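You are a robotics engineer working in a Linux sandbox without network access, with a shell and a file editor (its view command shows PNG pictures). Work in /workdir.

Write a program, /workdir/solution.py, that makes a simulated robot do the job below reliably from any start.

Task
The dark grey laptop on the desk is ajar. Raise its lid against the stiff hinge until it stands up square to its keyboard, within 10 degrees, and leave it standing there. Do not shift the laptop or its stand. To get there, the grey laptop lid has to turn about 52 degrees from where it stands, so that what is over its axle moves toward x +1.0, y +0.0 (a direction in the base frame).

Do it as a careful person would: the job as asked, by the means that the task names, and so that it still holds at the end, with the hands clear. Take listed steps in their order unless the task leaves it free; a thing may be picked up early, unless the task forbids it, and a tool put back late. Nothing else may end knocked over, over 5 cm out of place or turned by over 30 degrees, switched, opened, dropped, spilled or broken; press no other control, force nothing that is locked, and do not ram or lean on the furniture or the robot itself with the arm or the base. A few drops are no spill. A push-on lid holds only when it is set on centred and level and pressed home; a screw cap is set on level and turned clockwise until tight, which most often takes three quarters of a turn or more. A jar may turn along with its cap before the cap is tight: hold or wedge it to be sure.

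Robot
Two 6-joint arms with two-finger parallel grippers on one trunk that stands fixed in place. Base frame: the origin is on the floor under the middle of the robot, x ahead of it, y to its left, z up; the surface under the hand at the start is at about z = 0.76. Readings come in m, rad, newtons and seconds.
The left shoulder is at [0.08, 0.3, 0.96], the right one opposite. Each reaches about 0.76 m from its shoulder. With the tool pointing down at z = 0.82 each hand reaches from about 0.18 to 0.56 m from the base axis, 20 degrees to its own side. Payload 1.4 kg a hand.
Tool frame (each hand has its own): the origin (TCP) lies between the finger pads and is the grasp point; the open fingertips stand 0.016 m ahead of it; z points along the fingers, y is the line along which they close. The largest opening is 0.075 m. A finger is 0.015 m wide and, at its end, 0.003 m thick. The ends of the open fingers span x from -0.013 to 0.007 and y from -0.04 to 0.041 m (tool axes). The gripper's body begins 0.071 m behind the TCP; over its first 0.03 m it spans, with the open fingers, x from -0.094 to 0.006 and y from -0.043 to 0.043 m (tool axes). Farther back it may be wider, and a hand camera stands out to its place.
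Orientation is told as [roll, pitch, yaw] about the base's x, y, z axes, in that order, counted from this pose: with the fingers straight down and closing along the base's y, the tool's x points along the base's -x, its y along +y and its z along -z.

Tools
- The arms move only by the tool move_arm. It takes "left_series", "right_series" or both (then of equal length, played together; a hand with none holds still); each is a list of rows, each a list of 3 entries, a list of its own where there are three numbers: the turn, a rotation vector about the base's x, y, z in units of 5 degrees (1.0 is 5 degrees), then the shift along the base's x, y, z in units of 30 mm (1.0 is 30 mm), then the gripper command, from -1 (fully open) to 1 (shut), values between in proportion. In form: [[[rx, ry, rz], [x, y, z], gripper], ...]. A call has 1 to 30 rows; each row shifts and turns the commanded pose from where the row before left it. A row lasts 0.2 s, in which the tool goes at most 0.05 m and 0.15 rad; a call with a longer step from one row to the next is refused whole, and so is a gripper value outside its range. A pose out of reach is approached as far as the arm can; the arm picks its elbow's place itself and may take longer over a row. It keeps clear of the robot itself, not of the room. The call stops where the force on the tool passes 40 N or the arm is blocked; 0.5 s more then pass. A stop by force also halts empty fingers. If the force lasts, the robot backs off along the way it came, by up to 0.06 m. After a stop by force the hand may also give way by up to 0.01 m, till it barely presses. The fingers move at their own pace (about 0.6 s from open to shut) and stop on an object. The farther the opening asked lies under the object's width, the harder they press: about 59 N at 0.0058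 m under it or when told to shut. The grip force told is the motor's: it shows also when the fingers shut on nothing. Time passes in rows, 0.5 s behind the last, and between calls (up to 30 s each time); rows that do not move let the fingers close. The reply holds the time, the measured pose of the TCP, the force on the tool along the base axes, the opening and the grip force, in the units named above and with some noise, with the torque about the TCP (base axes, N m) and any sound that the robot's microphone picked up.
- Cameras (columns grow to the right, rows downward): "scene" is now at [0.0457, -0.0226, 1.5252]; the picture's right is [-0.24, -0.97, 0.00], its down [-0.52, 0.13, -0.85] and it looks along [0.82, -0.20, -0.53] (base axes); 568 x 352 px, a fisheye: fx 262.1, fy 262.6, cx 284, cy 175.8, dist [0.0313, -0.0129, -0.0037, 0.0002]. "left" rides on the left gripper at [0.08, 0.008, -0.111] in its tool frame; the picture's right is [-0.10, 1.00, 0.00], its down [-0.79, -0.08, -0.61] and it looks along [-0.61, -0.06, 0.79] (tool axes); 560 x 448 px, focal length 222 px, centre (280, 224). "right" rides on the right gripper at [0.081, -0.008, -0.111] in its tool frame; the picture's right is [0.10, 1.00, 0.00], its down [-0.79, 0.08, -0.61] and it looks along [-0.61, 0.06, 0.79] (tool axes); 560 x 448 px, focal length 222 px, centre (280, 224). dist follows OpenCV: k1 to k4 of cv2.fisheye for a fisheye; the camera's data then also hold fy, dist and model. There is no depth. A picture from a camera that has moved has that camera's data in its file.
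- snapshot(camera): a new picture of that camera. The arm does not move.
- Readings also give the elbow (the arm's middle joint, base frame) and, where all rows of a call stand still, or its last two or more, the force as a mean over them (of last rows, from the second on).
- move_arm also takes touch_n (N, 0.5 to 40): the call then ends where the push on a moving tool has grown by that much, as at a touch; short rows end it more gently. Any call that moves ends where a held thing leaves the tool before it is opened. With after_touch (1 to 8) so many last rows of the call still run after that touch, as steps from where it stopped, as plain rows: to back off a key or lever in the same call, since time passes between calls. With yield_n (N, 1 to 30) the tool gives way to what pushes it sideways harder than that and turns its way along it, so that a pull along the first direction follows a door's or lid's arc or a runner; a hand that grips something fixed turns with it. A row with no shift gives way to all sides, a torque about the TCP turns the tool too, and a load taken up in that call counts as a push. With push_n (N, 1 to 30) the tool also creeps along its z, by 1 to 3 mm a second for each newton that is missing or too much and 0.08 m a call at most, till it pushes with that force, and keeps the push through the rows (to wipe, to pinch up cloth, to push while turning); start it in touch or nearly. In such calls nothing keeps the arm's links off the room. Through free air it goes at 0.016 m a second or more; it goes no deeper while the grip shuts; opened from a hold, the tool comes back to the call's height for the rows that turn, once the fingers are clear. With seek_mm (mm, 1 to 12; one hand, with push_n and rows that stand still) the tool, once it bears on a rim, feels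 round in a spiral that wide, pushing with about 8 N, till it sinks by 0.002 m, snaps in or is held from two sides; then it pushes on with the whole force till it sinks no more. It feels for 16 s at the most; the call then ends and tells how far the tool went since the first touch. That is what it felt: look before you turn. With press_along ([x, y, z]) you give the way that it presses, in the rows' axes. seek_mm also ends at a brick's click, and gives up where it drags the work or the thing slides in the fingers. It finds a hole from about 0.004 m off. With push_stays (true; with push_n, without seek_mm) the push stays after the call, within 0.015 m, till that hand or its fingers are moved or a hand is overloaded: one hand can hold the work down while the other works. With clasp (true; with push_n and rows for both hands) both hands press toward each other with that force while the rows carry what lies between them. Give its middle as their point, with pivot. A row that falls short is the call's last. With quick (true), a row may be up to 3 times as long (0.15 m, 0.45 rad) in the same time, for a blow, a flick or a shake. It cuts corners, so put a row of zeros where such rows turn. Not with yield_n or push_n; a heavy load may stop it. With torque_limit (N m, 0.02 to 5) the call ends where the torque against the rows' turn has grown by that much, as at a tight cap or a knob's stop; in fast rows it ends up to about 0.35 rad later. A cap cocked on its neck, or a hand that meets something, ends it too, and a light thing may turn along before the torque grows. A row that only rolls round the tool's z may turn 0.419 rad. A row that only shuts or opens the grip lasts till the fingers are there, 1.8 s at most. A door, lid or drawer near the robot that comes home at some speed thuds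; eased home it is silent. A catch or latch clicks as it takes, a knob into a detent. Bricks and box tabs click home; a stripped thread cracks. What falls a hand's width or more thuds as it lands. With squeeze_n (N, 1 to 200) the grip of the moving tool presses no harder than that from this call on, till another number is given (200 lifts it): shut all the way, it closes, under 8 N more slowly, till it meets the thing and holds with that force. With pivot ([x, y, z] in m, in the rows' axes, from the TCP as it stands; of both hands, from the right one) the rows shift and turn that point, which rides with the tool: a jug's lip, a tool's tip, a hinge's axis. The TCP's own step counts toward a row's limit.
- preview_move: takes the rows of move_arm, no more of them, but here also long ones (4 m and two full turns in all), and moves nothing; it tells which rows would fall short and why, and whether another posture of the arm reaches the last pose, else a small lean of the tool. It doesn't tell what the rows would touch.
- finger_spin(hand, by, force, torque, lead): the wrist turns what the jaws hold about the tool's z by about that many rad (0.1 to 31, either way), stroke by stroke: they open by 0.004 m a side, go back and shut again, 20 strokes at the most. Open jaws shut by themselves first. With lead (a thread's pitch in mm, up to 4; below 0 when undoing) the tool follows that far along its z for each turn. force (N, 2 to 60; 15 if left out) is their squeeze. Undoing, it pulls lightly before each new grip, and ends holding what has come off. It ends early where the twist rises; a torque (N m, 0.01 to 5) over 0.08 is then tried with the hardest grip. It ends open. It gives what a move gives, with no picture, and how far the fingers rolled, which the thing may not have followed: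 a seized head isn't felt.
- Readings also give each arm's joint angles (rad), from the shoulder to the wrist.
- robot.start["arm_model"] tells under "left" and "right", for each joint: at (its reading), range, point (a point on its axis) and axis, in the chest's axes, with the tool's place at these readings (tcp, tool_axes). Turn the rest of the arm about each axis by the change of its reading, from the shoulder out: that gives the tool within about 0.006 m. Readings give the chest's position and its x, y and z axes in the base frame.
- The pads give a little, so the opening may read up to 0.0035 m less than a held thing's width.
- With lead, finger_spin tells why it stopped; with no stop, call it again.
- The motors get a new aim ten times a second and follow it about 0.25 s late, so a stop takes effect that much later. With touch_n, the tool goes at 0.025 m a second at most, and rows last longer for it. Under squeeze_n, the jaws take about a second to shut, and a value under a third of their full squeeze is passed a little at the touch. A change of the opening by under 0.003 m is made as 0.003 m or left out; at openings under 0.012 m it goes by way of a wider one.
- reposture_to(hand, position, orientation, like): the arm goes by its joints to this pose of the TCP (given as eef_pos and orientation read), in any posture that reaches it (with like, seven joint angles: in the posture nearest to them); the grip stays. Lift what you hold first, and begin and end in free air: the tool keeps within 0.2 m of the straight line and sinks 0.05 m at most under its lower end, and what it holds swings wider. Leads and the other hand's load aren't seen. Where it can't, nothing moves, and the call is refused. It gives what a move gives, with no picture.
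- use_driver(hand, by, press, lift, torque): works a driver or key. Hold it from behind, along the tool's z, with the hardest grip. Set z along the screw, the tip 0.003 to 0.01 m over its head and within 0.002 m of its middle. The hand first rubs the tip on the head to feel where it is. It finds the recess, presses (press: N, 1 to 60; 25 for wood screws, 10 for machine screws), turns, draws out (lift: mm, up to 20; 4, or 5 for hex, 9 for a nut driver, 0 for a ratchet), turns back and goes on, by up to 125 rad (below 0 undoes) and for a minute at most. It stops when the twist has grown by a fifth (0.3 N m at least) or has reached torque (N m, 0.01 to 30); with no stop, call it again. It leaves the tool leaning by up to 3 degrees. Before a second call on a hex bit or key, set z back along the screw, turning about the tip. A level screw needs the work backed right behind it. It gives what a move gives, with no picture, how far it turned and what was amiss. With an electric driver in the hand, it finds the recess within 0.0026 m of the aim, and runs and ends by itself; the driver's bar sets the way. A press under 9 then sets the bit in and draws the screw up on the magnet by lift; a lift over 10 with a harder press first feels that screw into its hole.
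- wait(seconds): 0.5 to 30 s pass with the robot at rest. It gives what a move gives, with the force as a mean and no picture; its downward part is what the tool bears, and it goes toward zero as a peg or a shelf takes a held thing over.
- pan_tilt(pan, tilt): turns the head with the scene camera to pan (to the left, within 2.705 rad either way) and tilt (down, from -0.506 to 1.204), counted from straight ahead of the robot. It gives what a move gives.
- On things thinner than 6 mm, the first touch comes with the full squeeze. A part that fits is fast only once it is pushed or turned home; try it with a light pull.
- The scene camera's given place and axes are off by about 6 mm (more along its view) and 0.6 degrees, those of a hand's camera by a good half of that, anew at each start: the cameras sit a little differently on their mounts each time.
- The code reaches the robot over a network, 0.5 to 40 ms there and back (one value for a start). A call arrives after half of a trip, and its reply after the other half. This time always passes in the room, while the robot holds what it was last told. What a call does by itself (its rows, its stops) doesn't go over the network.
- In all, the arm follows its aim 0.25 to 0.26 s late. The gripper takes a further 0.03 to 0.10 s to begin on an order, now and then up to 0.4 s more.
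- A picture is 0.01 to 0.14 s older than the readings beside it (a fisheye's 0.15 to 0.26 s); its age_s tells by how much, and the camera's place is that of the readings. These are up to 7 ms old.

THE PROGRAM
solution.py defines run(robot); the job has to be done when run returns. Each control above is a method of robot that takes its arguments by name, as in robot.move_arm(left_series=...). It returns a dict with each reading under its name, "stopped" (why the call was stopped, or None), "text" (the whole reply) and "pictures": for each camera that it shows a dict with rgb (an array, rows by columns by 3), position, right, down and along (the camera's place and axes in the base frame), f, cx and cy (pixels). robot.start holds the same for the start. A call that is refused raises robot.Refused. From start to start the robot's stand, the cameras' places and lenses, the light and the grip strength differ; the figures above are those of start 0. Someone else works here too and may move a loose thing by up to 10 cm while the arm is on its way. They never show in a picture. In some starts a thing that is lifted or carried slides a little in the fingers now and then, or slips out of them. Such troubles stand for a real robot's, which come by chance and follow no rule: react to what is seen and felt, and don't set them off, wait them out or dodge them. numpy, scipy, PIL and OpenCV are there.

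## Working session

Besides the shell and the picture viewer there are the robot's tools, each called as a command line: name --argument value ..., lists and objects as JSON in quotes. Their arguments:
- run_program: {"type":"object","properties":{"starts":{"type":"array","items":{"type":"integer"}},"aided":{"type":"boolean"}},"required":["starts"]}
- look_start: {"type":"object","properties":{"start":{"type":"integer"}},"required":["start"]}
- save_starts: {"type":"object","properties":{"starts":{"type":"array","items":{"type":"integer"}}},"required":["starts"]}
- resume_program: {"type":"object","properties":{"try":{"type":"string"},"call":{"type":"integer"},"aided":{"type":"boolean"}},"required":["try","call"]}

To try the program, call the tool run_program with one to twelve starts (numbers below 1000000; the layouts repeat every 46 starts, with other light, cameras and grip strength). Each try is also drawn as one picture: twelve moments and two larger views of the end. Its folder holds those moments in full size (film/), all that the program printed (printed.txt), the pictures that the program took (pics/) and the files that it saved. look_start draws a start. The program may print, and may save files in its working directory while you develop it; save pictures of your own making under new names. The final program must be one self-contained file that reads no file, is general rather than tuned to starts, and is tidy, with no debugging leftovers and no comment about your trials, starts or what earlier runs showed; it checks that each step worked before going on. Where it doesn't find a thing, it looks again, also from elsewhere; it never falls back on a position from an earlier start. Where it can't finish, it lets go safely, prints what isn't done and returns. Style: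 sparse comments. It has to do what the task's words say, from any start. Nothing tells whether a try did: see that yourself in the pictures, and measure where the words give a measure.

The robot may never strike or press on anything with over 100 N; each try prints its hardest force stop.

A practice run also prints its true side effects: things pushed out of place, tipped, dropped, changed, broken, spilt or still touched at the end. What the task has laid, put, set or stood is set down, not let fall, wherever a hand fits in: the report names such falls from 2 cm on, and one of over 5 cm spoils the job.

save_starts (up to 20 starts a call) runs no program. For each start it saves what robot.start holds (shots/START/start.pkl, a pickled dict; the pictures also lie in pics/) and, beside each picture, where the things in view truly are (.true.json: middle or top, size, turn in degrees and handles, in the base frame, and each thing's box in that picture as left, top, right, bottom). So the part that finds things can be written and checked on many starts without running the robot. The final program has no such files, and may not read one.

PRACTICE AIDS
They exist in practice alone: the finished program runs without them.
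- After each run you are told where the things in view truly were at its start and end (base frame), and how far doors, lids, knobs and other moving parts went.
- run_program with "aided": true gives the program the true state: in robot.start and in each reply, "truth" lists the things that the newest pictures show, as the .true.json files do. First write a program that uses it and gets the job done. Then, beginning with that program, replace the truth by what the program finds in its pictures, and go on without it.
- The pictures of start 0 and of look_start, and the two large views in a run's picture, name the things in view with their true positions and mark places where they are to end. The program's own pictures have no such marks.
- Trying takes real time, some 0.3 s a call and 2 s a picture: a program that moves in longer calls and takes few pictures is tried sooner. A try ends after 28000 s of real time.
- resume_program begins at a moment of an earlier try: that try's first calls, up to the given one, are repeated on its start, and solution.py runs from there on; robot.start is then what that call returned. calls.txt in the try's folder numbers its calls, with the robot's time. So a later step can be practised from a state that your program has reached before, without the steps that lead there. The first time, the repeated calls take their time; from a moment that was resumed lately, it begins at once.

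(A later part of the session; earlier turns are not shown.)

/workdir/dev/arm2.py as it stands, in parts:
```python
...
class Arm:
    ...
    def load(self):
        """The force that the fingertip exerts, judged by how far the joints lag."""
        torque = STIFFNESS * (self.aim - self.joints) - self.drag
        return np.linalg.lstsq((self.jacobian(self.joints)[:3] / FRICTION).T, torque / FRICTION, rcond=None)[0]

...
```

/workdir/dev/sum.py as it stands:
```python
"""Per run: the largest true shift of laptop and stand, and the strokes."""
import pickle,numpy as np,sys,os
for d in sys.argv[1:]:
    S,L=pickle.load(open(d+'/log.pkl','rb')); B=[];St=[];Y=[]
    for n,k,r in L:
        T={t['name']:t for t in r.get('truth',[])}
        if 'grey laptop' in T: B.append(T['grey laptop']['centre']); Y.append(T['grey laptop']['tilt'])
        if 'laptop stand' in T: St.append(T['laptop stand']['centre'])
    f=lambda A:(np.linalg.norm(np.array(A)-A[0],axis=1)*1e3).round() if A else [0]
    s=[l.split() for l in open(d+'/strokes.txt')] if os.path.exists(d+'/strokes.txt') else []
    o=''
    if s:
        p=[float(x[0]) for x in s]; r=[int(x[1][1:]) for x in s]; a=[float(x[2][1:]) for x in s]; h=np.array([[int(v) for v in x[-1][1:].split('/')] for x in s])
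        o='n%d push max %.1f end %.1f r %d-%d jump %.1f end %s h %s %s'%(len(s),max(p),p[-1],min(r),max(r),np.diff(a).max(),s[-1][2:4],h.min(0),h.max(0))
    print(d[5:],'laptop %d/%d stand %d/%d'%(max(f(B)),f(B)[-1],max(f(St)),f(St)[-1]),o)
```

run_program --starts '[100,101,102,103,104,105,106,107,108,109,110,111]'

```text
start 100: the program ran to its end; ended at 108 s after 60 calls; force stops 0; side effects: none; picture: runs/036_start100/film.png
truly, at the start (base frame, m): grey laptop lid middle [0.718, -0.006, 0.898], turned to 38.0 degrees (shut 0.0, open 100.0); mouse pad middle [0.578, -0.328, 0.762], turned -98.0 degrees; computer mouse middle [0.615, -0.367, 0.781], turned -100.0 degrees; fineliner pen middle [0.671, 0.382, 0.847], turned 143.0 degrees; fineliner pen middle [0.685, 0.336, 0.85], turned -109.0 degrees; fineliner pen middle [0.686, 0.393, 0.85], turned 107.0 degrees; pen cup middle [0.695, 0.364, 0.807], turned -90.0 degrees; fineliner pen middle [0.719, 0.381, 0.844], turned 35.0 degrees; notepad middle [0.782, 0.24, 0.763], turned -96.0 degrees; grey laptop power key middle [0.792, -0.161, 0.86], slid to -0.0 (shut 0.0, open 0.002); headset middle [0.731, 0.58, 0.781], turned -80.0 degrees; round speaker middle [0.805, 0.435, 0.78], turned -90.0 degrees
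truly, at the end (base frame, m): grey laptop lid middle [0.771, -0.008, 0.958], turned to 87.6 degrees (shut 0.0, open 100.0); mouse pad middle [0.578, -0.328, 0.762], turned -98.0 degrees; fineliner pen middle [0.666, 0.364, 0.844], turned 179.0 degrees; fineliner pen middle [0.671, 0.348, 0.841], turned -145.0 degrees; fineliner pen middle [0.685, 0.336, 0.85], turned -109.0 degrees; fineliner pen middle [0.671, 0.382, 0.847], turned 143.0 degrees; computer mouse middle [0.615, -0.367, 0.781], turned -100.0 degrees; fineliner pen middle [0.686, 0.393, 0.85], turned 107.0 degrees; fineliner pen middle [0.703, 0.337, 0.841], turned -73.0 degrees; fineliner pen middle [0.719, 0.346, 0.85], turned -37.0 degrees; fineliner pen middle [0.704, 0.391, 0.841], turned 71.0 degrees; fineliner pen middle [0.725, 0.364, 0.847], turned -1.0 degrees; fineliner pen middle [0.719, 0.381, 0.844], turned 35.0 degrees; pen cup middle [0.695, 0.364, 0.807], turned -90.0 degrees; notepad middle [0.782, 0.24, 0.763], turned -96.0 degrees; round speaker middle [0.805, 0.435, 0.78], turned -90.0 degrees
truly, parts that move: grey laptop lid turns from 0 (shut) to 100 (open) degrees: 38 at the start, 37.6 to 87.6 on the way, 87.6 at the end; grey laptop power key slides from 0 (shut) to 2 (open) mm: -0 at the start, -0 to -0 on the way, -0 at the end
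scene [ 0.809 -0.007  0.854] [-1.1 22.6 38.3 -0.1] 0.89
look l 0.82 [ 4.   0.4 -0.2] [-11.   6. -25.]
look r 0.82 [ 3.3 -0.8 -3.1] [ -4.  -9. -21.]
look l 0.86 [ 3.8  1.5 -0.1] [-0.  1. -2.]
hold [-17.   0.   4.] [-1. -1.  3.] [ 1. -1.  2.] [ 3. -1. -1.] 
look r 0.95 [ 3.2 -0.9 -2.9] [ 0.  2. -2.]
touch 183 37.9
scene [ 0.811 -0.007  0.851] [-1.4 22.4 87.3 -0.3] 0.94
Done: the lid stands at 87 degrees.

start 101: the program ran to its end; ended at 189 s after 103 calls; force stops 0; side effects: none; picture: runs/036_start101/film.png
truly, at the start (base frame, m): grey laptop lid middle [0.718, 0.044, 0.898], turned to 38.0 degrees (shut 0.0, open 100.0); mouse pad middle [0.578, -0.278, 0.762], turned -98.0 degrees; computer mouse middle [0.615, -0.317, 0.781], turned -100.0 degrees; fineliner pen middle [0.666, 0.414, 0.844], turned 179.0 degrees; fineliner pen middle [0.671, 0.432, 0.847], turned 143.0 degrees; fineliner pen middle [0.686, 0.443, 0.85], turned 107.0 degrees; fineliner pen middle [0.719, 0.396, 0.85], turned -37.0 degrees; fineliner pen middle [0.704, 0.441, 0.841], turned 71.0 degrees; fineliner pen middle [0.725, 0.414, 0.847], turned -1.0 degrees; fineliner pen middle [0.719, 0.431, 0.844], turned 35.0 degrees; notepad middle [0.782, 0.29, 0.763], turned -96.0 degrees; grey laptop middle [0.738, 0.043, 0.827], turned -92.0 degrees; laptop stand middle [0.728, 0.044, 0.809], turned -92.0 degrees; grey laptop power key middle [0.792, -0.111, 0.86], slid to -0.0 (shut 0.0, open 0.002); laptop charging plug middle [0.831, 0.188, 0.882], turned -92.0 degrees
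truly, at the end (base frame, m): grey laptop lid middle [0.771, 0.04, 0.959], turned to 87.9 degrees (shut 0.0, open 100.0); mouse pad middle [0.578, -0.278, 0.762], turned -98.0 degrees; computer mouse middle [0.615, -0.317, 0.781], turned -100.0 degrees; fineliner pen middle [0.671, 0.398, 0.841], turned -145.0 degrees; fineliner pen middle [0.666, 0.414, 0.844], turned 179.0 degrees; fineliner pen middle [0.685, 0.386, 0.85], turned -109.0 degrees; fineliner pen middle [0.671, 0.432, 0.847], turned 143.0 degrees; fineliner pen middle [0.703, 0.387, 0.841], turned -73.0 degrees; fineliner pen middle [0.686, 0.443, 0.85], turned 107.0 degrees; fineliner pen middle [0.719, 0.396, 0.85], turned -37.0 degrees; fineliner pen middle [0.704, 0.441, 0.841], turned 71.0 degrees; fineliner pen middle [0.725, 0.414, 0.847], turned -1.0 degrees; pen cup middle [0.695, 0.414, 0.807], turned -90.0 degrees; fineliner pen middle [0.719, 0.431, 0.844], turned 35.0 degrees; notepad middle [0.782, 0.29, 0.763], turned -96.0 degrees; grey laptop middle [0.738, 0.041, 0.827], turned -93.0 degrees
truly, parts that move: grey laptop lid turns from 0 (shut) to 100 (open) degrees: 38 at the start, 37.6 to 87.9 on the way, 87.9 at the end; grey laptop power key slides from 0 (shut) to 2 (open) mm: -0 at the start, -0 to -0 on the way, -0 at the end
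scene [0.809 0.033 0.876] [-1.8 22.6 38.1  0. ] 0.92
look l 0.83 [4.2 1.1 0.1] [-7. -3. -3.]
look r 0.81 [ 0.5  0.3 -1.1] [-13. -12.  12.]
look r 0.95 [ 0.5  0.  -0.8] [ 3. -1. -2.]
hold [-17.  -1.   5.] [-2.  2.  4.] [0. 3. 4.] [2. 2. 3.] 
look l 0.92 [ 4.3  0.9 -0.1] [-1.  0. -1.]
touch 181 37.3
[38] l 64.9 [0.6146, 0.0036, 0.93] [-0.8, -0.5, -1.1] stopped in row 4 (left hand): the arm was blocked (hand on something outside); the commanded pose is now the measured one  
Letting go: stopped in row 4 (left hand): the arm was blocked (hand on something outside); the commanded pose is now the measured one.
scene [0.805 0.031 0.877] [-2.5 22.4 38.4 -0. ] 0.93
look l 0.83 miss [3. 2. 5.] [4.  1.  0.1] [-6. -2. -3.]
look r 0.8 [ 0.6  0.5 -1. ] [-13. -13.  13.]
look r 0.95 [ 0.5 -0.  -0.9] [ 3. -0. -1.]
hold [-15.  -1.   3.] [-2.  1.  4.] [-1.  1.  3.] [ 0. -0.  2.] 
look l 0.92 [3.9 1.1 0.2] [-1.  0. -1.]
touch 180 37.4
scene [0.807 0.03  0.876] [-2.8 22.3 86.8 -0.2] 0.93
Done: the lid stands at 87 degrees.

start 102: the program ran to its end; ended at 97 s after 57 calls; force stops 0; side effects: none; picture: runs/036_start102/film.png
truly, at the start (base frame, m): grey laptop lid middle [0.718, -0.056, 0.898], turned to 38.0 degrees (shut 0.0, open 100.0); mouse pad middle [0.578, -0.378, 0.762], turned -98.0 degrees; fineliner pen middle [0.666, 0.314, 0.844], turned 179.0 degrees; fineliner pen middle [0.671, 0.298, 0.841], turned -145.0 degrees; fineliner pen middle [0.671, 0.332, 0.847], turned 143.0 degrees; fineliner pen middle [0.685, 0.286, 0.85], turned -109.0 degrees; fineliner pen middle [0.686, 0.343, 0.85], turned 107.0 degrees; fineliner pen middle [0.703, 0.287, 0.841], turned -73.0 degrees; pen cup middle [0.695, 0.314, 0.807], turned -90.0 degrees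; fineliner pen middle [0.704, 0.341, 0.841], turned 71.0 degrees; fineliner pen middle [0.719, 0.331, 0.844], turned 35.0 degrees; fineliner pen middle [0.725, 0.314, 0.847], turned -1.0 degrees; headset middle [0.731, 0.53, 0.781], turned -80.0 degrees; grey laptop power key middle [0.792, -0.211, 0.86], slid to -0.0 (shut 0.0, open 0.002); notepad middle [0.782, 0.19, 0.763], turned -96.0 degrees; grey laptop middle [0.738, -0.057, 0.827], turned -92.0 degrees
truly, at the end (base frame, m): grey laptop lid middle [0.776, -0.058, 0.96], turned to 90.6 degrees (shut 0.0, open 100.0); fineliner pen middle [0.666, 0.314, 0.844], turned 179.0 degrees; fineliner pen middle [0.671, 0.332, 0.847], turned 143.0 degrees; fineliner pen middle [0.671, 0.298, 0.841], turned -145.0 degrees; fineliner pen middle [0.685, 0.286, 0.85], turned -109.0 degrees; mouse pad middle [0.578, -0.378, 0.762], turned -98.0 degrees; fineliner pen middle [0.686, 0.343, 0.85], turned 107.0 degrees; fineliner pen middle [0.703, 0.287, 0.841], turned -73.0 degrees; computer mouse middle [0.615, -0.417, 0.781], turned -100.0 degrees; fineliner pen middle [0.704, 0.341, 0.841], turned 71.0 degrees; fineliner pen middle [0.719, 0.296, 0.85], turned -37.0 degrees; fineliner pen middle [0.719, 0.331, 0.844], turned 35.0 degrees; fineliner pen middle [0.725, 0.314, 0.847], turned -1.0 degrees; pen cup middle [0.695, 0.314, 0.807], turned -90.0 degrees; headset middle [0.731, 0.53, 0.781], turned -80.0 degrees; grey laptop middle [0.738, -0.057, 0.827], turned -92.0 degrees
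truly, parts that move: grey laptop lid turns from 0 (shut) to 100 (open) degrees: 38 at the start, 37.6 to 90.6 on the way, 90.6 at the end; grey laptop power key slides from 0 (shut) to 2 (open) mm: -0 at the start, -0 to -0 on the way, -0 at the end
scene [ 0.805 -0.059  0.861] [-1.7 22.7 37.7  0.2] 0.9
look l 0.85 [ 0.4 -0.6  3.7] [-18.   1.  -8.]
look r 0.77 [-0.1 -1.3 -0.2] [-15.  -7.  -4.]
look l 0.9 [ 0.5 -0.5  3.6] [ 2.  3. -1.]
hold [-14.   1.   2.] [-1. -1.  3.] [-1. -1.  3.] [ 2. -2.  1.] 
look r 0.88 [-0.2 -1.4 -0.4] [ 1.  2. -3.]
touch 181 36.9
scene [ 0.805 -0.06   0.858] [-1.7 22.5 89.8  0.2] 0.87
Done: the lid stands at 90 degrees.

start 103: the program ran to its end; ended at 114 s after 63 calls; force stops 0; side effects: none; picture: runs/036_start103/film.png
truly, at the start (base frame, m): grey laptop lid middle [0.718, -0.006, 0.898], turned to 38.0 degrees (shut 0.0, open 100.0); mouse pad middle [0.578, -0.328, 0.762], turned -98.0 degrees; computer mouse middle [0.615, -0.367, 0.781], turned -100.0 degrees; fineliner pen middle [0.671, 0.382, 0.847], turned 143.0 degrees; fineliner pen middle [0.685, 0.336, 0.85], turned -109.0 degrees; fineliner pen middle [0.686, 0.393, 0.85], turned 107.0 degrees; pen cup middle [0.695, 0.364, 0.807], turned -90.0 degrees; fineliner pen middle [0.719, 0.381, 0.844], turned 35.0 degrees; notepad middle [0.782, 0.24, 0.763], turned -96.0 degrees; headset middle [0.731, 0.58, 0.781], turned -80.0 degrees
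truly, at the end (base frame, m): grey laptop lid middle [0.772, -0.008, 0.959], turned to 88.0 degrees (shut 0.0, open 100.0); mouse pad middle [0.578, -0.328, 0.762], turned -98.0 degrees; fineliner pen middle [0.666, 0.364, 0.844], turned 179.0 degrees; computer mouse middle [0.615, -0.367, 0.781], turned -100.0 degrees; fineliner pen middle [0.671, 0.348, 0.841], turned -145.0 degrees; fineliner pen middle [0.671, 0.382, 0.847], turned 143.0 degrees; fineliner pen middle [0.685, 0.336, 0.85], turned -109.0 degrees; fineliner pen middle [0.686, 0.393, 0.85], turned 107.0 degrees; fineliner pen middle [0.703, 0.337, 0.841], turned -73.0 degrees; fineliner pen middle [0.704, 0.391, 0.841], turned 71.0 degrees; fineliner pen middle [0.719, 0.346, 0.85], turned -37.0 degrees; fineliner pen middle [0.719, 0.381, 0.844], turned 35.0 degrees; fineliner pen middle [0.725, 0.364, 0.847], turned -1.0 degrees; pen cup middle [0.695, 0.364, 0.807], turned -90.0 degrees; notepad middle [0.782, 0.24, 0.763], turned -96.0 degrees; headset middle [0.731, 0.58, 0.781], turned -80.0 degrees
truly, parts that move: grey laptop lid turns from 0 (shut) to 100 (open) degrees: 38 at the start, 37.6 to 88 on the way, 88 at the end
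scene [ 0.824 -0.019  0.865] [-1.7 22.6 37.7  0.1] 0.91
look l 0.82 [ 1.7 -0.2 -1.1] [ 6. -7. -8.]
look r 0.8 [4.8 2.5 2.3] [ 11. -19. -20.]
look l 0.93 [ 1.5  0.2 -0.9] [ 2.  2. -2.]
hold [-14.   3.   1.] [-1. -1.  1.] [-1. -1.  1.] [ 0.  1. -1.] 
look r 0.94 [4.8 1.9 2.8] [ 2.  2. -0.]
touch 183 38.1
scene [ 0.825 -0.019  0.862] [-1.7 22.5 87.1 -0. ] 0.93
Done: the lid stands at 87 degrees.

start 104: the program ran to its end; ended at 113 s after 62 calls; force stops 0; side effects: none; picture: runs/036_start104/film.png
truly, at the start (base frame, m): grey laptop lid middle [0.718, 0.044, 0.898], turned to 38.0 degrees (shut 0.0, open 100.0); mouse pad middle [0.578, -0.278, 0.762], turned -98.0 degrees; computer mouse middle [0.615, -0.317, 0.781], turned -100.0 degrees; fineliner pen middle [0.666, 0.414, 0.844], turned 179.0 degrees; fineliner pen middle [0.685, 0.386, 0.85], turned -109.0 degrees; fineliner pen middle [0.671, 0.432, 0.847], turned 143.0 degrees; fineliner pen middle [0.686, 0.443, 0.85], turned 107.0 degrees; pen cup middle [0.695, 0.414, 0.807], turned -90.0 degrees; fineliner pen middle [0.719, 0.396, 0.85], turned -37.0 degrees; fineliner pen middle [0.704, 0.441, 0.841], turned 71.0 degrees; fineliner pen middle [0.725, 0.414, 0.847], turned -1.0 degrees; fineliner pen middle [0.719, 0.431, 0.844], turned 35.0 degrees; notepad middle [0.782, 0.29, 0.763], turned -96.0 degrees; grey laptop middle [0.738, 0.043, 0.827], turned -92.0 degrees; laptop stand middle [0.728, 0.044, 0.809], turned -92.0 degrees; grey laptop power key middle [0.792, -0.111, 0.86], slid to -0.0 (shut 0.0, open 0.002)
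truly, at the end (base frame, m): grey laptop lid middle [0.772, 0.042, 0.959], turned to 87.9 degrees (shut 0.0, open 100.0); mouse pad middle [0.578, -0.278, 0.762], turned -98.0 degrees; computer mouse middle [0.615, -0.317, 0.781], turned -100.0 degrees; fineliner pen middle [0.671, 0.398, 0.841], turned -145.0 degrees; fineliner pen middle [0.666, 0.414, 0.844], turned 179.0 degrees; fineliner pen middle [0.685, 0.386, 0.85], turned -109.0 degrees; fineliner pen middle [0.671, 0.432, 0.847], turned 143.0 degrees; fineliner pen middle [0.703, 0.387, 0.841], turned -73.0 degrees; fineliner pen middle [0.686, 0.443, 0.85], turned 107.0 degrees; fineliner pen middle [0.719, 0.396, 0.85], turned -37.0 degrees; fineliner pen middle [0.704, 0.441, 0.841], turned 71.0 degrees; pen cup middle [0.695, 0.414, 0.807], turned -90.0 degrees; fineliner pen middle [0.725, 0.414, 0.847], turned -1.0 degrees; fineliner pen middle [0.719, 0.431, 0.844], turned 35.0 degrees; notepad middle [0.782, 0.29, 0.763], turned -96.0 degrees; grey laptop middle [0.738, 0.043, 0.827], turned -92.0 degrees
truly, parts that move: grey laptop lid turns from 0 (shut) to 100 (open) degrees: 38 at the start, 37.6 to 87.9 on the way, 87.9 at the end; grey laptop power key slides from 0 (shut) to 2 (open) mm: -0 at the start, -0 to -0 on the way, -0 at the end
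scene [0.808 0.038 0.879] [-1.8 22.8 37.9  0.1] 0.93
look l 0.8 [ 1.4  0.4 -1.2] [-11.  -1.   7.]
look r 0.83 [ 5.1 -1.1 -0.3] [ -8. -16.  -9.]
look r 0.99 [ 5.4 -1.5 -0.3] [ 4. -2. -3.]
hold [-12.  -2.  -1.] [0. 1. 1.] [ 1.  1. -1.] [ 4. -0. -4.] 
look l 0.91 [ 1.4  0.4 -1.2] [ 2. -0.  1.]
touch 182 37.9
scene [0.807 0.038 0.878] [-1.6 22.6 86.8 -0.1] 0.93
Done: the lid stands at 87 degrees.

start 105: the program ran to its end; ended at 128 s after 66 calls; force stops 0; side effects: none; picture: runs/036_start105/film.png
truly, at the start (base frame, m): grey laptop lid middle [0.718, -0.056, 0.898], turned to 38.0 degrees (shut 0.0, open 100.0); mouse pad middle [0.578, -0.378, 0.762], turned -98.0 degrees; fineliner pen middle [0.666, 0.314, 0.844], turned 179.0 degrees; fineliner pen middle [0.671, 0.298, 0.841], turned -145.0 degrees; fineliner pen middle [0.671, 0.332, 0.847], turned 143.0 degrees; fineliner pen middle [0.685, 0.286, 0.85], turned -109.0 degrees; fineliner pen middle [0.686, 0.343, 0.85], turned 107.0 degrees; fineliner pen middle [0.703, 0.287, 0.841], turned -73.0 degrees; pen cup middle [0.695, 0.314, 0.807], turned -90.0 degrees; fineliner pen middle [0.704, 0.341, 0.841], turned 71.0 degrees; fineliner pen middle [0.719, 0.296, 0.85], turned -37.0 degrees; fineliner pen middle [0.719, 0.331, 0.844], turned 35.0 degrees; fineliner pen middle [0.725, 0.314, 0.847], turned -1.0 degrees; headset middle [0.731, 0.53, 0.781], turned -80.0 degrees; notepad middle [0.782, 0.19, 0.763], turned -96.0 degrees; grey laptop middle [0.738, -0.057, 0.827], turned -92.0 degrees
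truly, at the end (base frame, m): grey laptop lid middle [0.776, -0.058, 0.96], turned to 89.3 degrees (shut 0.0, open 100.0); fineliner pen middle [0.666, 0.314, 0.844], turned 179.0 degrees; fineliner pen middle [0.671, 0.332, 0.847], turned 143.0 degrees; fineliner pen middle [0.671, 0.298, 0.841], turned -145.0 degrees; mouse pad middle [0.578, -0.378, 0.762], turned -98.0 degrees; fineliner pen middle [0.685, 0.286, 0.85], turned -109.0 degrees; fineliner pen middle [0.686, 0.343, 0.85], turned 107.0 degrees; computer mouse middle [0.615, -0.417, 0.781], turned -100.0 degrees; fineliner pen middle [0.703, 0.287, 0.841], turned -73.0 degrees; fineliner pen middle [0.704, 0.341, 0.841], turned 71.0 degrees; fineliner pen middle [0.719, 0.296, 0.85], turned -37.0 degrees; fineliner pen middle [0.719, 0.331, 0.844], turned 35.0 degrees; fineliner pen middle [0.725, 0.314, 0.847], turned -1.0 degrees; pen cup middle [0.695, 0.314, 0.807], turned -90.0 degrees; headset middle [0.731, 0.53, 0.781], turned -80.0 degrees; grey laptop middle [0.74, -0.057, 0.827], turned -92.0 degrees
truly, parts that move: grey laptop lid turns from 0 (shut) to 100 (open) degrees: 38 at the start, 37.6 to 89.3 on the way, 89.3 at the end
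scene [ 0.813 -0.057  0.859] [-2.1 22.7 38.1  0.4] 0.9
look l 0.81 [-0.3 -0.3 -2.8] [-7.  5. -3.]
look r 0.81 [-2.4 -2.2 -1.8] [-11.  -2.   2.]
look l 0.9 [-0.4 -0.2 -2.6] [ 1.  2. -1.]
hold [-15.   1.   4.] [-4.  0.  4.] [-0. -1.  4.] [2. 0. 3.] 
look r 0.96 [-2.4 -1.9 -2. ] [1. 1. 1.]
touch 179 36.0
scene [ 0.817 -0.057  0.855] [-2.  22.4 88.8  0.3] 0.9
Done: the lid stands at 89 degrees.

start 106: the program ran to its end; ended at 113 s after 63 calls; force stops 0; side effects: none; picture: runs/036_start106/film.png
truly, at the start (base frame, m): grey laptop lid middle [0.718, -0.006, 0.898], turned to 38.0 degrees (shut 0.0, open 100.0); mouse pad middle [0.578, -0.328, 0.762], turned -98.0 degrees; computer mouse middle [0.615, -0.367, 0.781], turned -100.0 degrees; fineliner pen middle [0.666, 0.364, 0.844], turned 179.0 degrees; fineliner pen middle [0.671, 0.348, 0.841], turned -145.0 degrees; fineliner pen middle [0.671, 0.382, 0.847], turned 143.0 degrees; fineliner pen middle [0.685, 0.336, 0.85], turned -109.0 degrees; fineliner pen middle [0.686, 0.393, 0.85], turned 107.0 degrees; fineliner pen middle [0.703, 0.337, 0.841], turned -73.0 degrees; pen cup middle [0.695, 0.364, 0.807], turned -90.0 degrees; fineliner pen middle [0.719, 0.381, 0.844], turned 35.0 degrees; fineliner pen middle [0.725, 0.364, 0.847], turned -1.0 degrees; notepad middle [0.782, 0.24, 0.763], turned -96.0 degrees; grey laptop power key middle [0.792, -0.161, 0.86], slid to -0.0 (shut 0.0, open 0.002); headset middle [0.731, 0.58, 0.781], turned -80.0 degrees; round speaker middle [0.805, 0.435, 0.78], turned -90.0 degrees
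truly, at the end (base frame, m): grey laptop lid middle [0.775, -0.008, 0.96], turned to 90.3 degrees (shut 0.0, open 100.0); mouse pad middle [0.578, -0.328, 0.762], turned -98.0 degrees; fineliner pen middle [0.666, 0.364, 0.844], turned 179.0 degrees; fineliner pen middle [0.671, 0.348, 0.841], turned -145.0 degrees; fineliner pen middle [0.671, 0.382, 0.847], turned 143.0 degrees; fineliner pen middle [0.685, 0.336, 0.85], turned -109.0 degrees; computer mouse middle [0.615, -0.367, 0.781], turned -100.0 degrees; fineliner pen middle [0.686, 0.393, 0.85], turned 107.0 degrees; fineliner pen middle [0.703, 0.337, 0.841], turned -73.0 degrees; fineliner pen middle [0.704, 0.391, 0.841], turned 71.0 degrees; fineliner pen middle [0.719, 0.346, 0.85], turned -37.0 degrees; fineliner pen middle [0.719, 0.381, 0.844], turned 35.0 degrees; fineliner pen middle [0.725, 0.364, 0.847], turned -1.0 degrees; pen cup middle [0.695, 0.364, 0.807], turned -90.0 degrees; notepad middle [0.782, 0.24, 0.763], turned -96.0 degrees; headset middle [0.731, 0.58, 0.781], turned -80.0 degrees
truly, parts that move: grey laptop lid turns from 0 (shut) to 100 (open) degrees: 38 at the start, 37.6 to 90.3 on the way, 90.3 at the end; grey laptop power key slides from 0 (shut) to 2 (open) mm: -0 at the start, -0 to -0 on the way, -0 at the end
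scene [ 0.813 -0.02   0.864] [-1.8 22.5 37.9 -0.1] 0.91
look l 0.86 [ 1.2 -0.4  3.7] [-8. -7. -5.]
look r 0.83 [ 1.5 -1.1  0.1] [ -4. -17.  -6.]
look l 0.91 [ 1.3 -0.6  3.9] [ 0.  2. -1.]
hold [-14.   1.   3.] [ 0. -2.  3.] [ 0. -3.  3.] [ 3. -3.  2.] 
look r 0.94 [ 1.5 -1.1 -0.1] [ 0.  0. -2.]
touch 184 37.5
scene [ 0.813 -0.02   0.862] [-1.9 22.2 89.1 -0.3] 0.87
Done: the lid stands at 89 degrees.

start 107: the program ran to its end; ended at 98 s after 57 calls; force stops 0; side effects: none; picture: runs/036_start107/film.png
truly, at the start (base frame, m): grey laptop lid middle [0.718, 0.044, 0.898], turned to 38.0 degrees (shut 0.0, open 100.0); mouse pad middle [0.578, -0.278, 0.762], turned -98.0 degrees; computer mouse middle [0.615, -0.317, 0.781], turned -100.0 degrees; fineliner pen middle [0.671, 0.398, 0.841], turned -145.0 degrees; fineliner pen middle [0.685, 0.386, 0.85], turned -109.0 degrees; fineliner pen middle [0.686, 0.443, 0.85], turned 107.0 degrees; pen cup middle [0.695, 0.414, 0.807], turned -90.0 degrees; notepad middle [0.782, 0.29, 0.763], turned -96.0 degrees; grey laptop middle [0.738, 0.043, 0.827], turned -92.0 degrees; laptop stand middle [0.728, 0.044, 0.809], turned -92.0 degrees
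truly, at the end (base frame, m): grey laptop lid middle [0.772, 0.042, 0.959], turned to 88.4 degrees (shut 0.0, open 100.0); mouse pad middle [0.578, -0.278, 0.762], turned -98.0 degrees; computer mouse middle [0.615, -0.317, 0.781], turned -100.0 degrees; fineliner pen middle [0.666, 0.414, 0.844], turned 179.0 degrees; fineliner pen middle [0.671, 0.398, 0.841], turned -145.0 degrees; fineliner pen middle [0.685, 0.386, 0.85], turned -109.0 degrees; fineliner pen middle [0.671, 0.432, 0.847], turned 143.0 degrees; fineliner pen middle [0.703, 0.387, 0.841], turned -73.0 degrees; fineliner pen middle [0.686, 0.443, 0.85], turned 107.0 degrees; fineliner pen middle [0.719, 0.396, 0.85], turned -37.0 degrees; fineliner pen middle [0.704, 0.441, 0.841], turned 71.0 degrees; fineliner pen middle [0.725, 0.414, 0.847], turned -1.0 degrees; pen cup middle [0.695, 0.414, 0.807], turned -90.0 degrees; fineliner pen middle [0.719, 0.431, 0.844], turned 35.0 degrees; cat figurine middle [0.43, -0.635, 1.242], turned -160.0 degrees; notepad middle [0.782, 0.29, 0.763], turned -96.0 degrees
truly, parts that move: grey laptop lid turns from 0 (shut) to 100 (open) degrees: 38 at the start, 37.6 to 88.4 on the way, 88.4 at the end; grey laptop power key slides from 0 (shut) to 2 (open) mm: -0 at the start, -0 to -0 on the way, -0 at the end
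scene [0.817 0.034 0.854] [-2.8 22.3 37.5  0.1] 0.91
look l 0.88 [-2.7 -1.   1.6] [-2. -2.  0.]
look r 0.81 [-4.6 -0.1  2.8] [-13.   1.   6.]
look r 0.98 [-4.7  0.7  3. ] [ 3. -1. -3.]
hold [-14.  -2.   2.] [-2. -1.  2.] [-1. -1.  2.] [-0. -2.  2.] 
look l 0.93 [-3.  -0.6  2.2] [ 2. -1. -1.]
touch 182 37.2
scene [0.818 0.034 0.851] [-2.7 22.2 87.4  0.3] 0.91
Done: the lid stands at 87 degrees.

start 108: the program ran to its end; ended at 105 s after 60 calls; force stops 0; side effects: none; picture: runs/036_start108/film.png
truly, at the start (base frame, m): grey laptop lid middle [0.718, -0.056, 0.898], turned to 38.0 degrees (shut 0.0, open 100.0); mouse pad middle [0.578, -0.378, 0.762], turned -98.0 degrees; computer mouse middle [0.615, -0.417, 0.781], turned -100.0 degrees; fineliner pen middle [0.666, 0.314, 0.844], turned 179.0 degrees; fineliner pen middle [0.671, 0.298, 0.841], turned -145.0 degrees; fineliner pen middle [0.671, 0.332, 0.847], turned 143.0 degrees; fineliner pen middle [0.685, 0.286, 0.85], turned -109.0 degrees; fineliner pen middle [0.686, 0.343, 0.85], turned 107.0 degrees; fineliner pen middle [0.703, 0.287, 0.841], turned -73.0 degrees; pen cup middle [0.695, 0.314, 0.807], turned -90.0 degrees; fineliner pen middle [0.704, 0.341, 0.841], turned 71.0 degrees; fineliner pen middle [0.719, 0.331, 0.844], turned 35.0 degrees; fineliner pen middle [0.725, 0.314, 0.847], turned -1.0 degrees; headset middle [0.731, 0.53, 0.781], turned -80.0 degrees; notepad middle [0.782, 0.19, 0.763], turned -96.0 degrees; grey laptop middle [0.738, -0.057, 0.827], turned -92.0 degrees
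truly, at the end (base frame, m): grey laptop lid middle [0.776, -0.057, 0.96], turned to 90.4 degrees (shut 0.0, open 100.0); mouse pad middle [0.578, -0.378, 0.762], turned -98.0 degrees; fineliner pen middle [0.666, 0.314, 0.844], turned 179.0 degrees; fineliner pen middle [0.671, 0.332, 0.847], turned 143.0 degrees; fineliner pen middle [0.671, 0.298, 0.841], turned -145.0 degrees; fineliner pen middle [0.685, 0.286, 0.85], turned -109.0 degrees; fineliner pen middle [0.686, 0.343, 0.85], turned 107.0 degrees; computer mouse middle [0.615, -0.417, 0.781], turned -100.0 degrees; fineliner pen middle [0.703, 0.287, 0.841], turned -73.0 degrees; fineliner pen middle [0.704, 0.341, 0.841], turned 71.0 degrees; fineliner pen middle [0.719, 0.296, 0.85], turned -37.0 degrees; fineliner pen middle [0.719, 0.331, 0.844], turned 35.0 degrees; fineliner pen middle [0.725, 0.314, 0.847], turned -1.0 degrees; pen cup middle [0.695, 0.314, 0.807], turned -90.0 degrees; headset middle [0.731, 0.53, 0.781], turned -80.0 degrees; grey laptop middle [0.738, -0.056, 0.827], turned -92.0 degrees
truly, parts that move: grey laptop lid turns from 0 (shut) to 100 (open) degrees: 38 at the start, 37.6 to 90.4 on the way, 90.4 at the end
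scene [ 0.822 -0.057  0.859] [-2.1 22.7 37.8  0.2] 0.89
look l 0.81 [ 2.6 -1.1 -2.4] [  3.   9. -18.]
look r 0.8 [-0.1 -1.4  2.1] [-1. -0. -7.]
look l 0.89 [ 2.5 -1.1 -2.1] [ 4.  2. -2.]
hold [-15.   3.   2.] [-1.  0.  3.] [ 0. -0.  1.] [ 2. -0. -1.] 
look r 0.98 [-0.1 -1.4  1.7] [ 1. -1. -2.]
touch 181 36.3
scene [ 0.823 -0.056  0.855] [-2.1 22.5 89.6  0.2] 0.85
Done: the lid stands at 90 degrees.

start 109: the program ran to its end; ended at 109 s after 61 calls; force stops 0; side effects: none; picture: runs/036_start109/film.png
truly, at the start (base frame, m): grey laptop lid middle [0.718, -0.006, 0.898], turned to 38.0 degrees (shut 0.0, open 100.0); mouse pad middle [0.578, -0.328, 0.762], turned -98.0 degrees; computer mouse middle [0.615, -0.367, 0.781], turned -100.0 degrees; fineliner pen middle [0.666, 0.364, 0.844], turned 179.0 degrees; fineliner pen middle [0.671, 0.348, 0.841], turned -145.0 degrees; fineliner pen middle [0.671, 0.382, 0.847], turned 143.0 degrees; fineliner pen middle [0.685, 0.336, 0.85], turned -109.0 degrees; fineliner pen middle [0.686, 0.393, 0.85], turned 107.0 degrees; pen cup middle [0.695, 0.364, 0.807], turned -90.0 degrees; fineliner pen middle [0.725, 0.364, 0.847], turned -1.0 degrees; notepad middle [0.782, 0.24, 0.763], turned -96.0 degrees; headset middle [0.731, 0.58, 0.781], turned -80.0 degrees; round speaker middle [0.805, 0.435, 0.78], turned -90.0 degrees
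truly, at the end (base frame, m): grey laptop lid middle [0.774, -0.008, 0.96], turned to 89.6 degrees (shut 0.0, open 100.0); mouse pad middle [0.578, -0.328, 0.762], turned -98.0 degrees; computer mouse middle [0.615, -0.367, 0.781], turned -100.0 degrees; fineliner pen middle [0.666, 0.364, 0.844], turned 179.0 degrees; fineliner pen middle [0.671, 0.348, 0.841], turned -145.0 degrees; fineliner pen middle [0.685, 0.336, 0.85], turned -109.0 degrees; fineliner pen middle [0.671, 0.382, 0.847], turned 143.0 degrees; fineliner pen middle [0.686, 0.393, 0.85], turned 107.0 degrees; fineliner pen middle [0.703, 0.337, 0.841], turned -73.0 degrees; fineliner pen middle [0.719, 0.346, 0.85], turned -37.0 degrees; fineliner pen middle [0.704, 0.391, 0.841], turned 71.0 degrees; fineliner pen middle [0.725, 0.364, 0.847], turned -1.0 degrees; pen cup middle [0.695, 0.364, 0.807], turned -90.0 degrees; fineliner pen middle [0.719, 0.381, 0.844], turned 35.0 degrees; notepad middle [0.782, 0.24, 0.763], turned -96.0 degrees; headset middle [0.731, 0.58, 0.781], turned -80.0 degrees
truly, parts that move: grey laptop lid turns from 0 (shut) to 100 (open) degrees: 38 at the start, 37.6 to 89.6 on the way, 89.6 at the end
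scene [ 0.82  -0.001  0.866] [-2.  22.7 37.7  0.3] 0.92
look l 0.8 [-0.8 -0.6 -0.2] [-1. 12.  1.]
look r 0.83 [-0.7 -0.2 -2. ] [-0.  5. -1.]
look l 0.92 [-0.6 -0.3 -0.1] [ 3.  2. -2.]
hold [-14.   2.   2.] [-1.  0.  2.] [-2.  1.  2.] [1. 1. 1.] 
look r 0.95 [-0.6 -0.4 -2.2] [1. 1. 1.]
touch 182 36.7
scene [ 0.82  -0.001  0.864] [-1.9 22.5 88.4  0.5] 0.87
Done: the lid stands at 88 degrees.

start 110: the program ran to its end; ended at 106 s after 61 calls; force stops 0; side effects: none; picture: runs/036_start110/film.png
truly, at the start (base frame, m): grey laptop lid middle [0.718, 0.044, 0.898], turned to 38.0 degrees (shut 0.0, open 100.0); mouse pad middle [0.578, -0.278, 0.762], turned -98.0 degrees; computer mouse middle [0.615, -0.317, 0.781], turned -100.0 degrees; fineliner pen middle [0.666, 0.414, 0.844], turned 179.0 degrees; fineliner pen middle [0.685, 0.386, 0.85], turned -109.0 degrees; fineliner pen middle [0.671, 0.432, 0.847], turned 143.0 degrees; fineliner pen middle [0.703, 0.387, 0.841], turned -73.0 degrees; fineliner pen middle [0.686, 0.443, 0.85], turned 107.0 degrees; pen cup middle [0.695, 0.414, 0.807], turned -90.0 degrees; fineliner pen middle [0.704, 0.441, 0.841], turned 71.0 degrees; fineliner pen middle [0.725, 0.414, 0.847], turned -1.0 degrees; fineliner pen middle [0.719, 0.431, 0.844], turned 35.0 degrees; notepad middle [0.782, 0.29, 0.763], turned -96.0 degrees; grey laptop middle [0.738, 0.043, 0.827], turned -92.0 degrees; laptop stand middle [0.728, 0.044, 0.809], turned -92.0 degrees; grey laptop power key middle [0.792, -0.111, 0.86], slid to -0.0 (shut 0.0, open 0.002)
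truly, at the end (base frame, m): grey laptop lid middle [0.777, 0.042, 0.96], turned to 90.9 degrees (shut 0.0, open 100.0); mouse pad middle [0.578, -0.278, 0.762], turned -98.0 degrees; computer mouse middle [0.615, -0.317, 0.781], turned -100.0 degrees; fineliner pen middle [0.671, 0.398, 0.841], turned -145.0 degrees; fineliner pen middle [0.666, 0.414, 0.844], turned 179.0 degrees; fineliner pen middle [0.685, 0.386, 0.85], turned -109.0 degrees; fineliner pen middle [0.671, 0.432, 0.847], turned 143.0 degrees; fineliner pen middle [0.703, 0.387, 0.841], turned -73.0 degrees; fineliner pen middle [0.686, 0.443, 0.85], turned 107.0 degrees; fineliner pen middle [0.719, 0.396, 0.85], turned -37.0 degrees; fineliner pen middle [0.704, 0.441, 0.841], turned 71.0 degrees; fineliner pen middle [0.725, 0.414, 0.847], turned -1.0 degrees; fineliner pen middle [0.719, 0.431, 0.844], turned 35.0 degrees; pen cup middle [0.695, 0.414, 0.807], turned -90.0 degrees; notepad middle [0.782, 0.29, 0.763], turned -96.0 degrees; grey laptop middle [0.738, 0.043, 0.827], turned -92.0 degrees
truly, parts that move: grey laptop lid turns from 0 (shut) to 100 (open) degrees: 38 at the start, 37.6 to 90.9 on the way, 90.9 at the end; grey laptop power key slides from 0 (shut) to 2 (open) mm: -0 at the start, -0 to -0 on the way, -0 at the end
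scene [0.802 0.034 0.859] [-2.  22.3 38.1  0.2] 0.9
look l 0.87 [ 0.2 -0.2  1.6] [-17.  -4.  -4.]
look r 0.79 miss [-2. -1. -4.] [4.4 0.7 0. ] [-14. -16. -18.]
look r 0.98 [4.1 0.6 0.2] [ 1. -0. -2.]
hold [-15.  -1.   2.] [-1.  1.  3.] [-1.  2.  2.] [ 2. -0. -2.] 
look l 0.91 [ 0.5 -0.6  1. ] [-4.  1. -1.]
touch 182 37.4
scene [0.802 0.034 0.858] [-2.1 22.2 90.2  0.2] 0.87
Done: the lid stands at 90 degrees.

start 111: the program ran to its end; ended at 116 s after 62 calls; force stops 0; side effects: none; picture: runs/036_start111/film.png
truly, at the start (base frame, m): grey laptop lid middle [0.718, -0.056, 0.898], turned to 38.0 degrees (shut 0.0, open 100.0); mouse pad middle [0.578, -0.378, 0.762], turned -98.0 degrees; fineliner pen middle [0.666, 0.314, 0.844], turned 179.0 degrees; fineliner pen middle [0.671, 0.298, 0.841], turned -145.0 degrees; fineliner pen middle [0.671, 0.332, 0.847], turned 143.0 degrees; fineliner pen middle [0.685, 0.286, 0.85], turned -109.0 degrees; fineliner pen middle [0.703, 0.287, 0.841], turned -73.0 degrees; pen cup middle [0.695, 0.314, 0.807], turned -90.0 degrees; fineliner pen middle [0.704, 0.341, 0.841], turned 71.0 degrees; fineliner pen middle [0.719, 0.296, 0.85], turned -37.0 degrees; fineliner pen middle [0.719, 0.331, 0.844], turned 35.0 degrees; fineliner pen middle [0.725, 0.314, 0.847], turned -1.0 degrees; headset middle [0.731, 0.53, 0.781], turned -80.0 degrees; grey laptop middle [0.738, -0.057, 0.827], turned -92.0 degrees; notepad middle [0.782, 0.19, 0.763], turned -96.0 degrees; laptop stand middle [0.728, -0.056, 0.809], turned -92.0 degrees
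truly, at the end (base frame, m): grey laptop lid middle [0.771, -0.058, 0.958], turned to 86.4 degrees (shut 0.0, open 100.0); mouse pad middle [0.578, -0.378, 0.762], turned -98.0 degrees; fineliner pen middle [0.666, 0.314, 0.844], turned 179.0 degrees; fineliner pen middle [0.671, 0.332, 0.847], turned 143.0 degrees; fineliner pen middle [0.671, 0.298, 0.841], turned -145.0 degrees; fineliner pen middle [0.685, 0.286, 0.85], turned -109.0 degrees; fineliner pen middle [0.686, 0.343, 0.85], turned 107.0 degrees; computer mouse middle [0.615, -0.417, 0.781], turned -100.0 degrees; fineliner pen middle [0.703, 0.287, 0.841], turned -73.0 degrees; fineliner pen middle [0.704, 0.341, 0.841], turned 71.0 degrees; fineliner pen middle [0.719, 0.296, 0.85], turned -37.0 degrees; fineliner pen middle [0.719, 0.331, 0.844], turned 35.0 degrees; fineliner pen middle [0.725, 0.314, 0.847], turned -1.0 degrees; pen cup middle [0.695, 0.314, 0.807], turned -90.0 degrees; headset middle [0.731, 0.53, 0.781], turned -80.0 degrees; grey laptop middle [0.74, -0.057, 0.827], turned -92.0 degrees
truly, parts that move: grey laptop lid turns from 0 (shut) to 100 (open) degrees: 38 at the start, 37.6 to 86.4 on the way, 86.4 at the end
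scene [ 0.807 -0.054  0.876] [-1.7 22.7 38.4  0.2] 0.9
look l 0.78 [-1.5 -0.2 -1.2] [-17.   3.  20.]
look r 0.82 [-0.2 -1.2  0. ] [-11.   1.  15.]
look l 0.91 [-1.8  0.  -1.1] [ 1.  4. -3.]
hold [-15.   2.   5.] [-2.  0.  5.] [-0. -0.  6.] [ 2. -0.  5.] 
look r 0.93 [-0.2 -0.9 -0. ] [-2.  1.  0.]
touch 182 38.5
scene [ 0.808 -0.054  0.875] [-1.9 22.4 85.6  0.1] 0.95
Done: the lid stands at 86 degrees.
```

```bash
cd /workdir && cat runs/036_start101/strokes.txt; python dev/sum.py runs/036*; python - <<'E'
import pickle,numpy as np
S,L=pickle.load(open('runs/036_start101/log.pkl','rb'))
for i,(n,k,r) in enumerate(L):
    if 18<i<42 and n=='move_arm':
        print(i+1,r['clock'],list(k),r['left_eef_pos'],r['left_wrist_force'],r['right_wrist_force'],r['stopped'])
print(L[37][2]['text'])
E
```

```text
5.0 r180 a37.4 h3/1/2
5.7 r180 a37.5 h3/2/2
6.5 r180 a37.6 h3/3/2
7.3 r179 a37.5 h2/2/3
8.1 r180 a37.5 h1/2/3
8.9 r179 a37.7 h3/2/2
9.6 r180 a38.2 h1/2/3
10.2 r179 a38.4 h0/2/3
10.9 r179 a38.1 h2/2/2
11.7 r179 a38.1 h2/2/3
12.5 r180 a38.1 h2/3/3
13.3 r179 a38.2 h3/2/2
14.1 r179 a38.6 h1/2/3
14.7 r179 a38.5 h1/2/3
5.0 r180 a37.3 h-0/1/2
5.8 r180 a37.3 h-1/1/3
6.6 r181 a37.4 h0/1/2
7.4 r181 a37.6 h0/0/2
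8.1 r180 a38.0 h-2/0/3
8.7 r180 a38.5 h-2/2/3
9.3 r179 a38.2 h-0/1/3
10.1 r179 a38.2 h-2/0/3
10.9 r180 a38.6 h-1/0/3
11.6 r180 a38.7 h-1/1/3
12.3 r180 a38.8 h-3/0/4
13.1 r180 a39.2 h-0/1/2
13.7 r179 a39.7 h-0/1/2
14.3 r180 a40.0 h-1/0/2
15.0 r179 a41.5 h-1/0/2
15.2 r178 a44.1 h-2/0/3
14.9 r178 a45.3 h-1/1/2
15.3 r178 a47.7 h-1/0/2
15.1 r179 a50.0 h1/0/1
15.0 r178 a51.7 h-2/0/3
15.1 r178 a53.0 h-1/-0/2
15.4 r178 a55.2 h-1/0/3
15.3 r179 a57.6 h-0/1/3
15.1 r178 a59.6 h-2/1/4
15.2 r178 a61.9 h-0/-0/2
15.0 r178 a64.5 h-1/0/3
14.8 r184 a69.4 h1/0/3
13.6 r183 a73.8 h-1/0/3
12.7 r183 a78.4 h1/0/2
11.7 r183 a82.0 h-1/1/3
11.0 r182 a86.0 h-1/1/3
036_start100 laptop 0/0 stand 0/0 n29 push max 13.1 end 8.8 r 181-183 jump 5.1 end ['a86.3', 'h5/-1/0'] h [ 1 -2  0] [5 1 1]
036_start101 laptop 0/0 stand 0/0 n45 push max 15.4 end 11.0 r 178-184 jump 4.9 end ['a86.0', 'h-1/1/3'] h [-3  0  1] [3 3 4]
036_start102 laptop 0/0 stand 0/0 n26 push max 9.6 end 5.6 r 179-184 jump 4.0 end ['a88.1', 'h3/-1/2'] h [-1 -2  1] [4 1 3]
036_start103 laptop 0/0 stand 0/0 n32 push max 14.0 end 10.3 r 181-183 jump 3.3 end ['a88.1', 'h1/1/-1'] h [-2  0 -1] [2 3 1]
036_start104 laptop 0/0 stand 0/0 n31 push max 13.6 end 10.4 r 180-181 jump 2.8 end ['a86.1', 'h4/1/-3'] h [ 2 -2 -4] [ 5  1 -2]
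036_start105 laptop 0/0 stand 0/0 n35 push max 16.3 end 12.4 r 177-182 jump 3.4 end ['a87.1', 'h3/0/2'] h [-1 -2  2] [3 1 4]
036_start106 laptop 0/0 stand 0/0 n32 push max 14.2 end 10.4 r 182-188 jump 4.1 end ['a88.1', 'h4/-3/3'] h [ 0 -4  2] [ 4 -1  4]
036_start107 laptop 0/0 stand 0/0 n26 push max 8.6 end 5.9 r 180-183 jump 2.9 end ['a87.7', 'h4/-2/3'] h [-2 -3  1] [ 4 -1  4]
036_start108 laptop 0/0 stand 0/0 n29 push max 11.7 end 7.9 r 178-186 jump 4.9 end ['a87.2', 'h2/-0/-0'] h [-1  0 -1] [3 3 1]
036_start109 laptop 0/0 stand 0/0 n30 push max 13.3 end 8.9 r 181-186 jump 4.2 end ['a87.2', 'h3/0/1'] h [-1  0  0] [4 1 2]
036_start110 laptop 0/0 stand 0/0 n30 push max 12.0 end 8.7 r 179-182 jump 3.2 end ['a88.1', 'h2/2/0'] h [-1 -1 -2] [3 2 1]
036_start111 laptop 0/0 stand 0/0 n31 push max 15.3 end 10.6 r 178-183 jump 4.7 end ['a86.1', 'h1/-0/5'] h [-2 -1  4] [3 1 6]
21 32.7 ['left_series'] [0.5643, 0.0206, 0.9137] [-5.9, 4.4, 4.0] [-0.9, 0.8, 17.8] None
22 34.2 ['left_series'] [0.6057, 0.0027, 0.9133] [-4.4, 2.6, 3.3] [-0.6, -0.9, 18.1] None
23 35.8 ['left_series'] [0.6109, 0.0033, 0.933] [-0.1, 1.0, -4.2] [0.7, 0.4, 19.6] None
24 37.7 ['left_series', 'right_series'] [0.6119, 0.0043, 0.9356] [-5.7, 3.1, -9.6] [2.0, 0.2, 16.5] None
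25 39.6 ['left_series', 'right_series'] [0.6124, 0.0055, 0.9367] [-5.3, 1.3, -9.6] [0.0, 0.0, 15.4] None
26 41.8 ['left_series', 'right_series'] [0.6125, 0.0049, 0.9376] [-4.0, 1.8, -11.0] [1.5, -0.7, 14.6] None
27 43.7 ['left_series', 'right_series'] [0.6128, 0.006, 0.9379] [-4.1, 1.2, -10.3] [2.3, -0.9, 14.0] None
28 45.7 ['left_series', 'right_series'] [0.6126, 0.0051, 0.938] [-3.8, 2.9, -8.8] [-1.7, -2.0, 17.8] None
29 47.6 ['left_series', 'right_series'] [0.6132, 0.006, 0.9396] [-4.0, 1.3, -11.1] [3.0, -0.6, 15.8] None
30 49.6 ['left_series', 'right_series'] [0.6133, 0.006, 0.9402] [-3.4, 2.3, -12.5] [-1.1, -1.5, 18.0] None
31 51.5 ['left_series', 'right_series'] [0.6135, 0.0062, 0.9407] [-7.5, 2.2, -12.9] [-3.6, -1.3, 17.9] None
32 53.5 ['left_series', 'right_series'] [0.6137, 0.0066, 0.9415] [-4.9, 2.0, -13.1] [-0.9, -1.3, 17.2] None
33 55.4 ['left_series', 'right_series'] [0.6135, 0.0065, 0.9415] [-1.3, 0.3, -12.3] [1.8, 0.7, 14.8] None
34 57.4 ['left_series', 'right_series'] [0.6135, 0.0063, 0.9411] [-8.5, 3.0, -8.9] [1.1, 0.5, 15.6] None
35 59.3 ['left_series', 'right_series'] [0.6137, 0.0065, 0.9415] [-5.9, 1.5, -10.4] [3.8, -0.8, 14.2] None
36 61.3 ['left_series', 'right_series'] [0.6136, 0.0063, 0.9424] [0.4, 0.0, -14.2] [-1.6, -0.7, 17.0] None
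37 63.2 ['left_series', 'right_series'] [0.6137, 0.0063, 0.9423] [-2.4, 0.6, -11.9] [-2.9, -0.8, 16.4] None
38 64.9 ['left_series', 'right_series'] [0.6146, 0.0036, 0.93] [-0.8, -0.5, -1.1] [-6.4, -1.8, 5.9] stopped in row 4 (left hand): the arm was blocked (hand on something outside); the commanded pose is now the measured one
39 67.5 ['left_series', 'right_series'] [0.5849, 0.0079, 0.9274] [5.8, -1.0, -4.1] [7.6, 1.3, -6.1] None
40 68.8 ['left_series'] [0.5158, 0.0308, 0.9617] [4.6, -2.5, -3.8] [3.6, 1.0, -3.1] None
41 72.7 ['left_series'] [0.447, 0.3085, 0.9904] [3.6, 0.3, 0.6] [4.2, 1.2, -3.6] None
42 74.0 ['right_series'] [0.4471, 0.3085, 0.9904] [1.3, 0.0, -0.9] [4.6, 1.0, -5.4] None
clock: 64.9
left_eef_pos: [0.6146, 0.0036, 0.93]
left_orientation: [-1.557, 0.183, 1.101]
left_wrist_force: [-0.8, -0.5, -1.1]
left_ft_torque: [-0.16, -0.11, -0.03]
left_grip_width: 0.0
left_gripper_force: 39.2
left_joint angles: [0.403, 0.918, 0.0, 1.778, -1.112, 1.503, 1.752]
left_elbow: [0.2711, 0.21, 1.1202]
left hand out of reach, approached as far as the arm can: row 3 (row 3: joint 4 at its end (1 is at the shoulder); short by 0.005 m and 0.017 rad)
right_eef_pos: [0.6248, -0.0612, 0.8015]
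right_orientation: [1.257, -0.333, -0.628]
right_wrist_force: [-6.4, -1.8, 5.9]
right_ft_torque: [-0.07, -0.1, 0.06]
right_grip_width: 0.0
right_gripper_force: 36.4
right_joint angles: [0.194, 1.126, 0.0, 1.494, -0.684, 0.96, 1.005]
right_elbow: [0.3131, -0.2498, 1.074]
left joints allow a turn about the tool's z of: [3.665, -0.175]
right joints allow a turn about the tool's z of: [1.047, -2.967]
chest position: [-0.0001, -0.0001, 0.96]
chest axes: [[1.0, -0.0001, 0.0], [0.0001, 1.0, -0.0001], [0.0, 0.0001, 1.0]]
head pan, tilt: [0.0, 0.721]
stops so far: 1
stopped in row 4 (left hand): the arm was blocked (hand on something outside); the commanded pose is now the measured one
```

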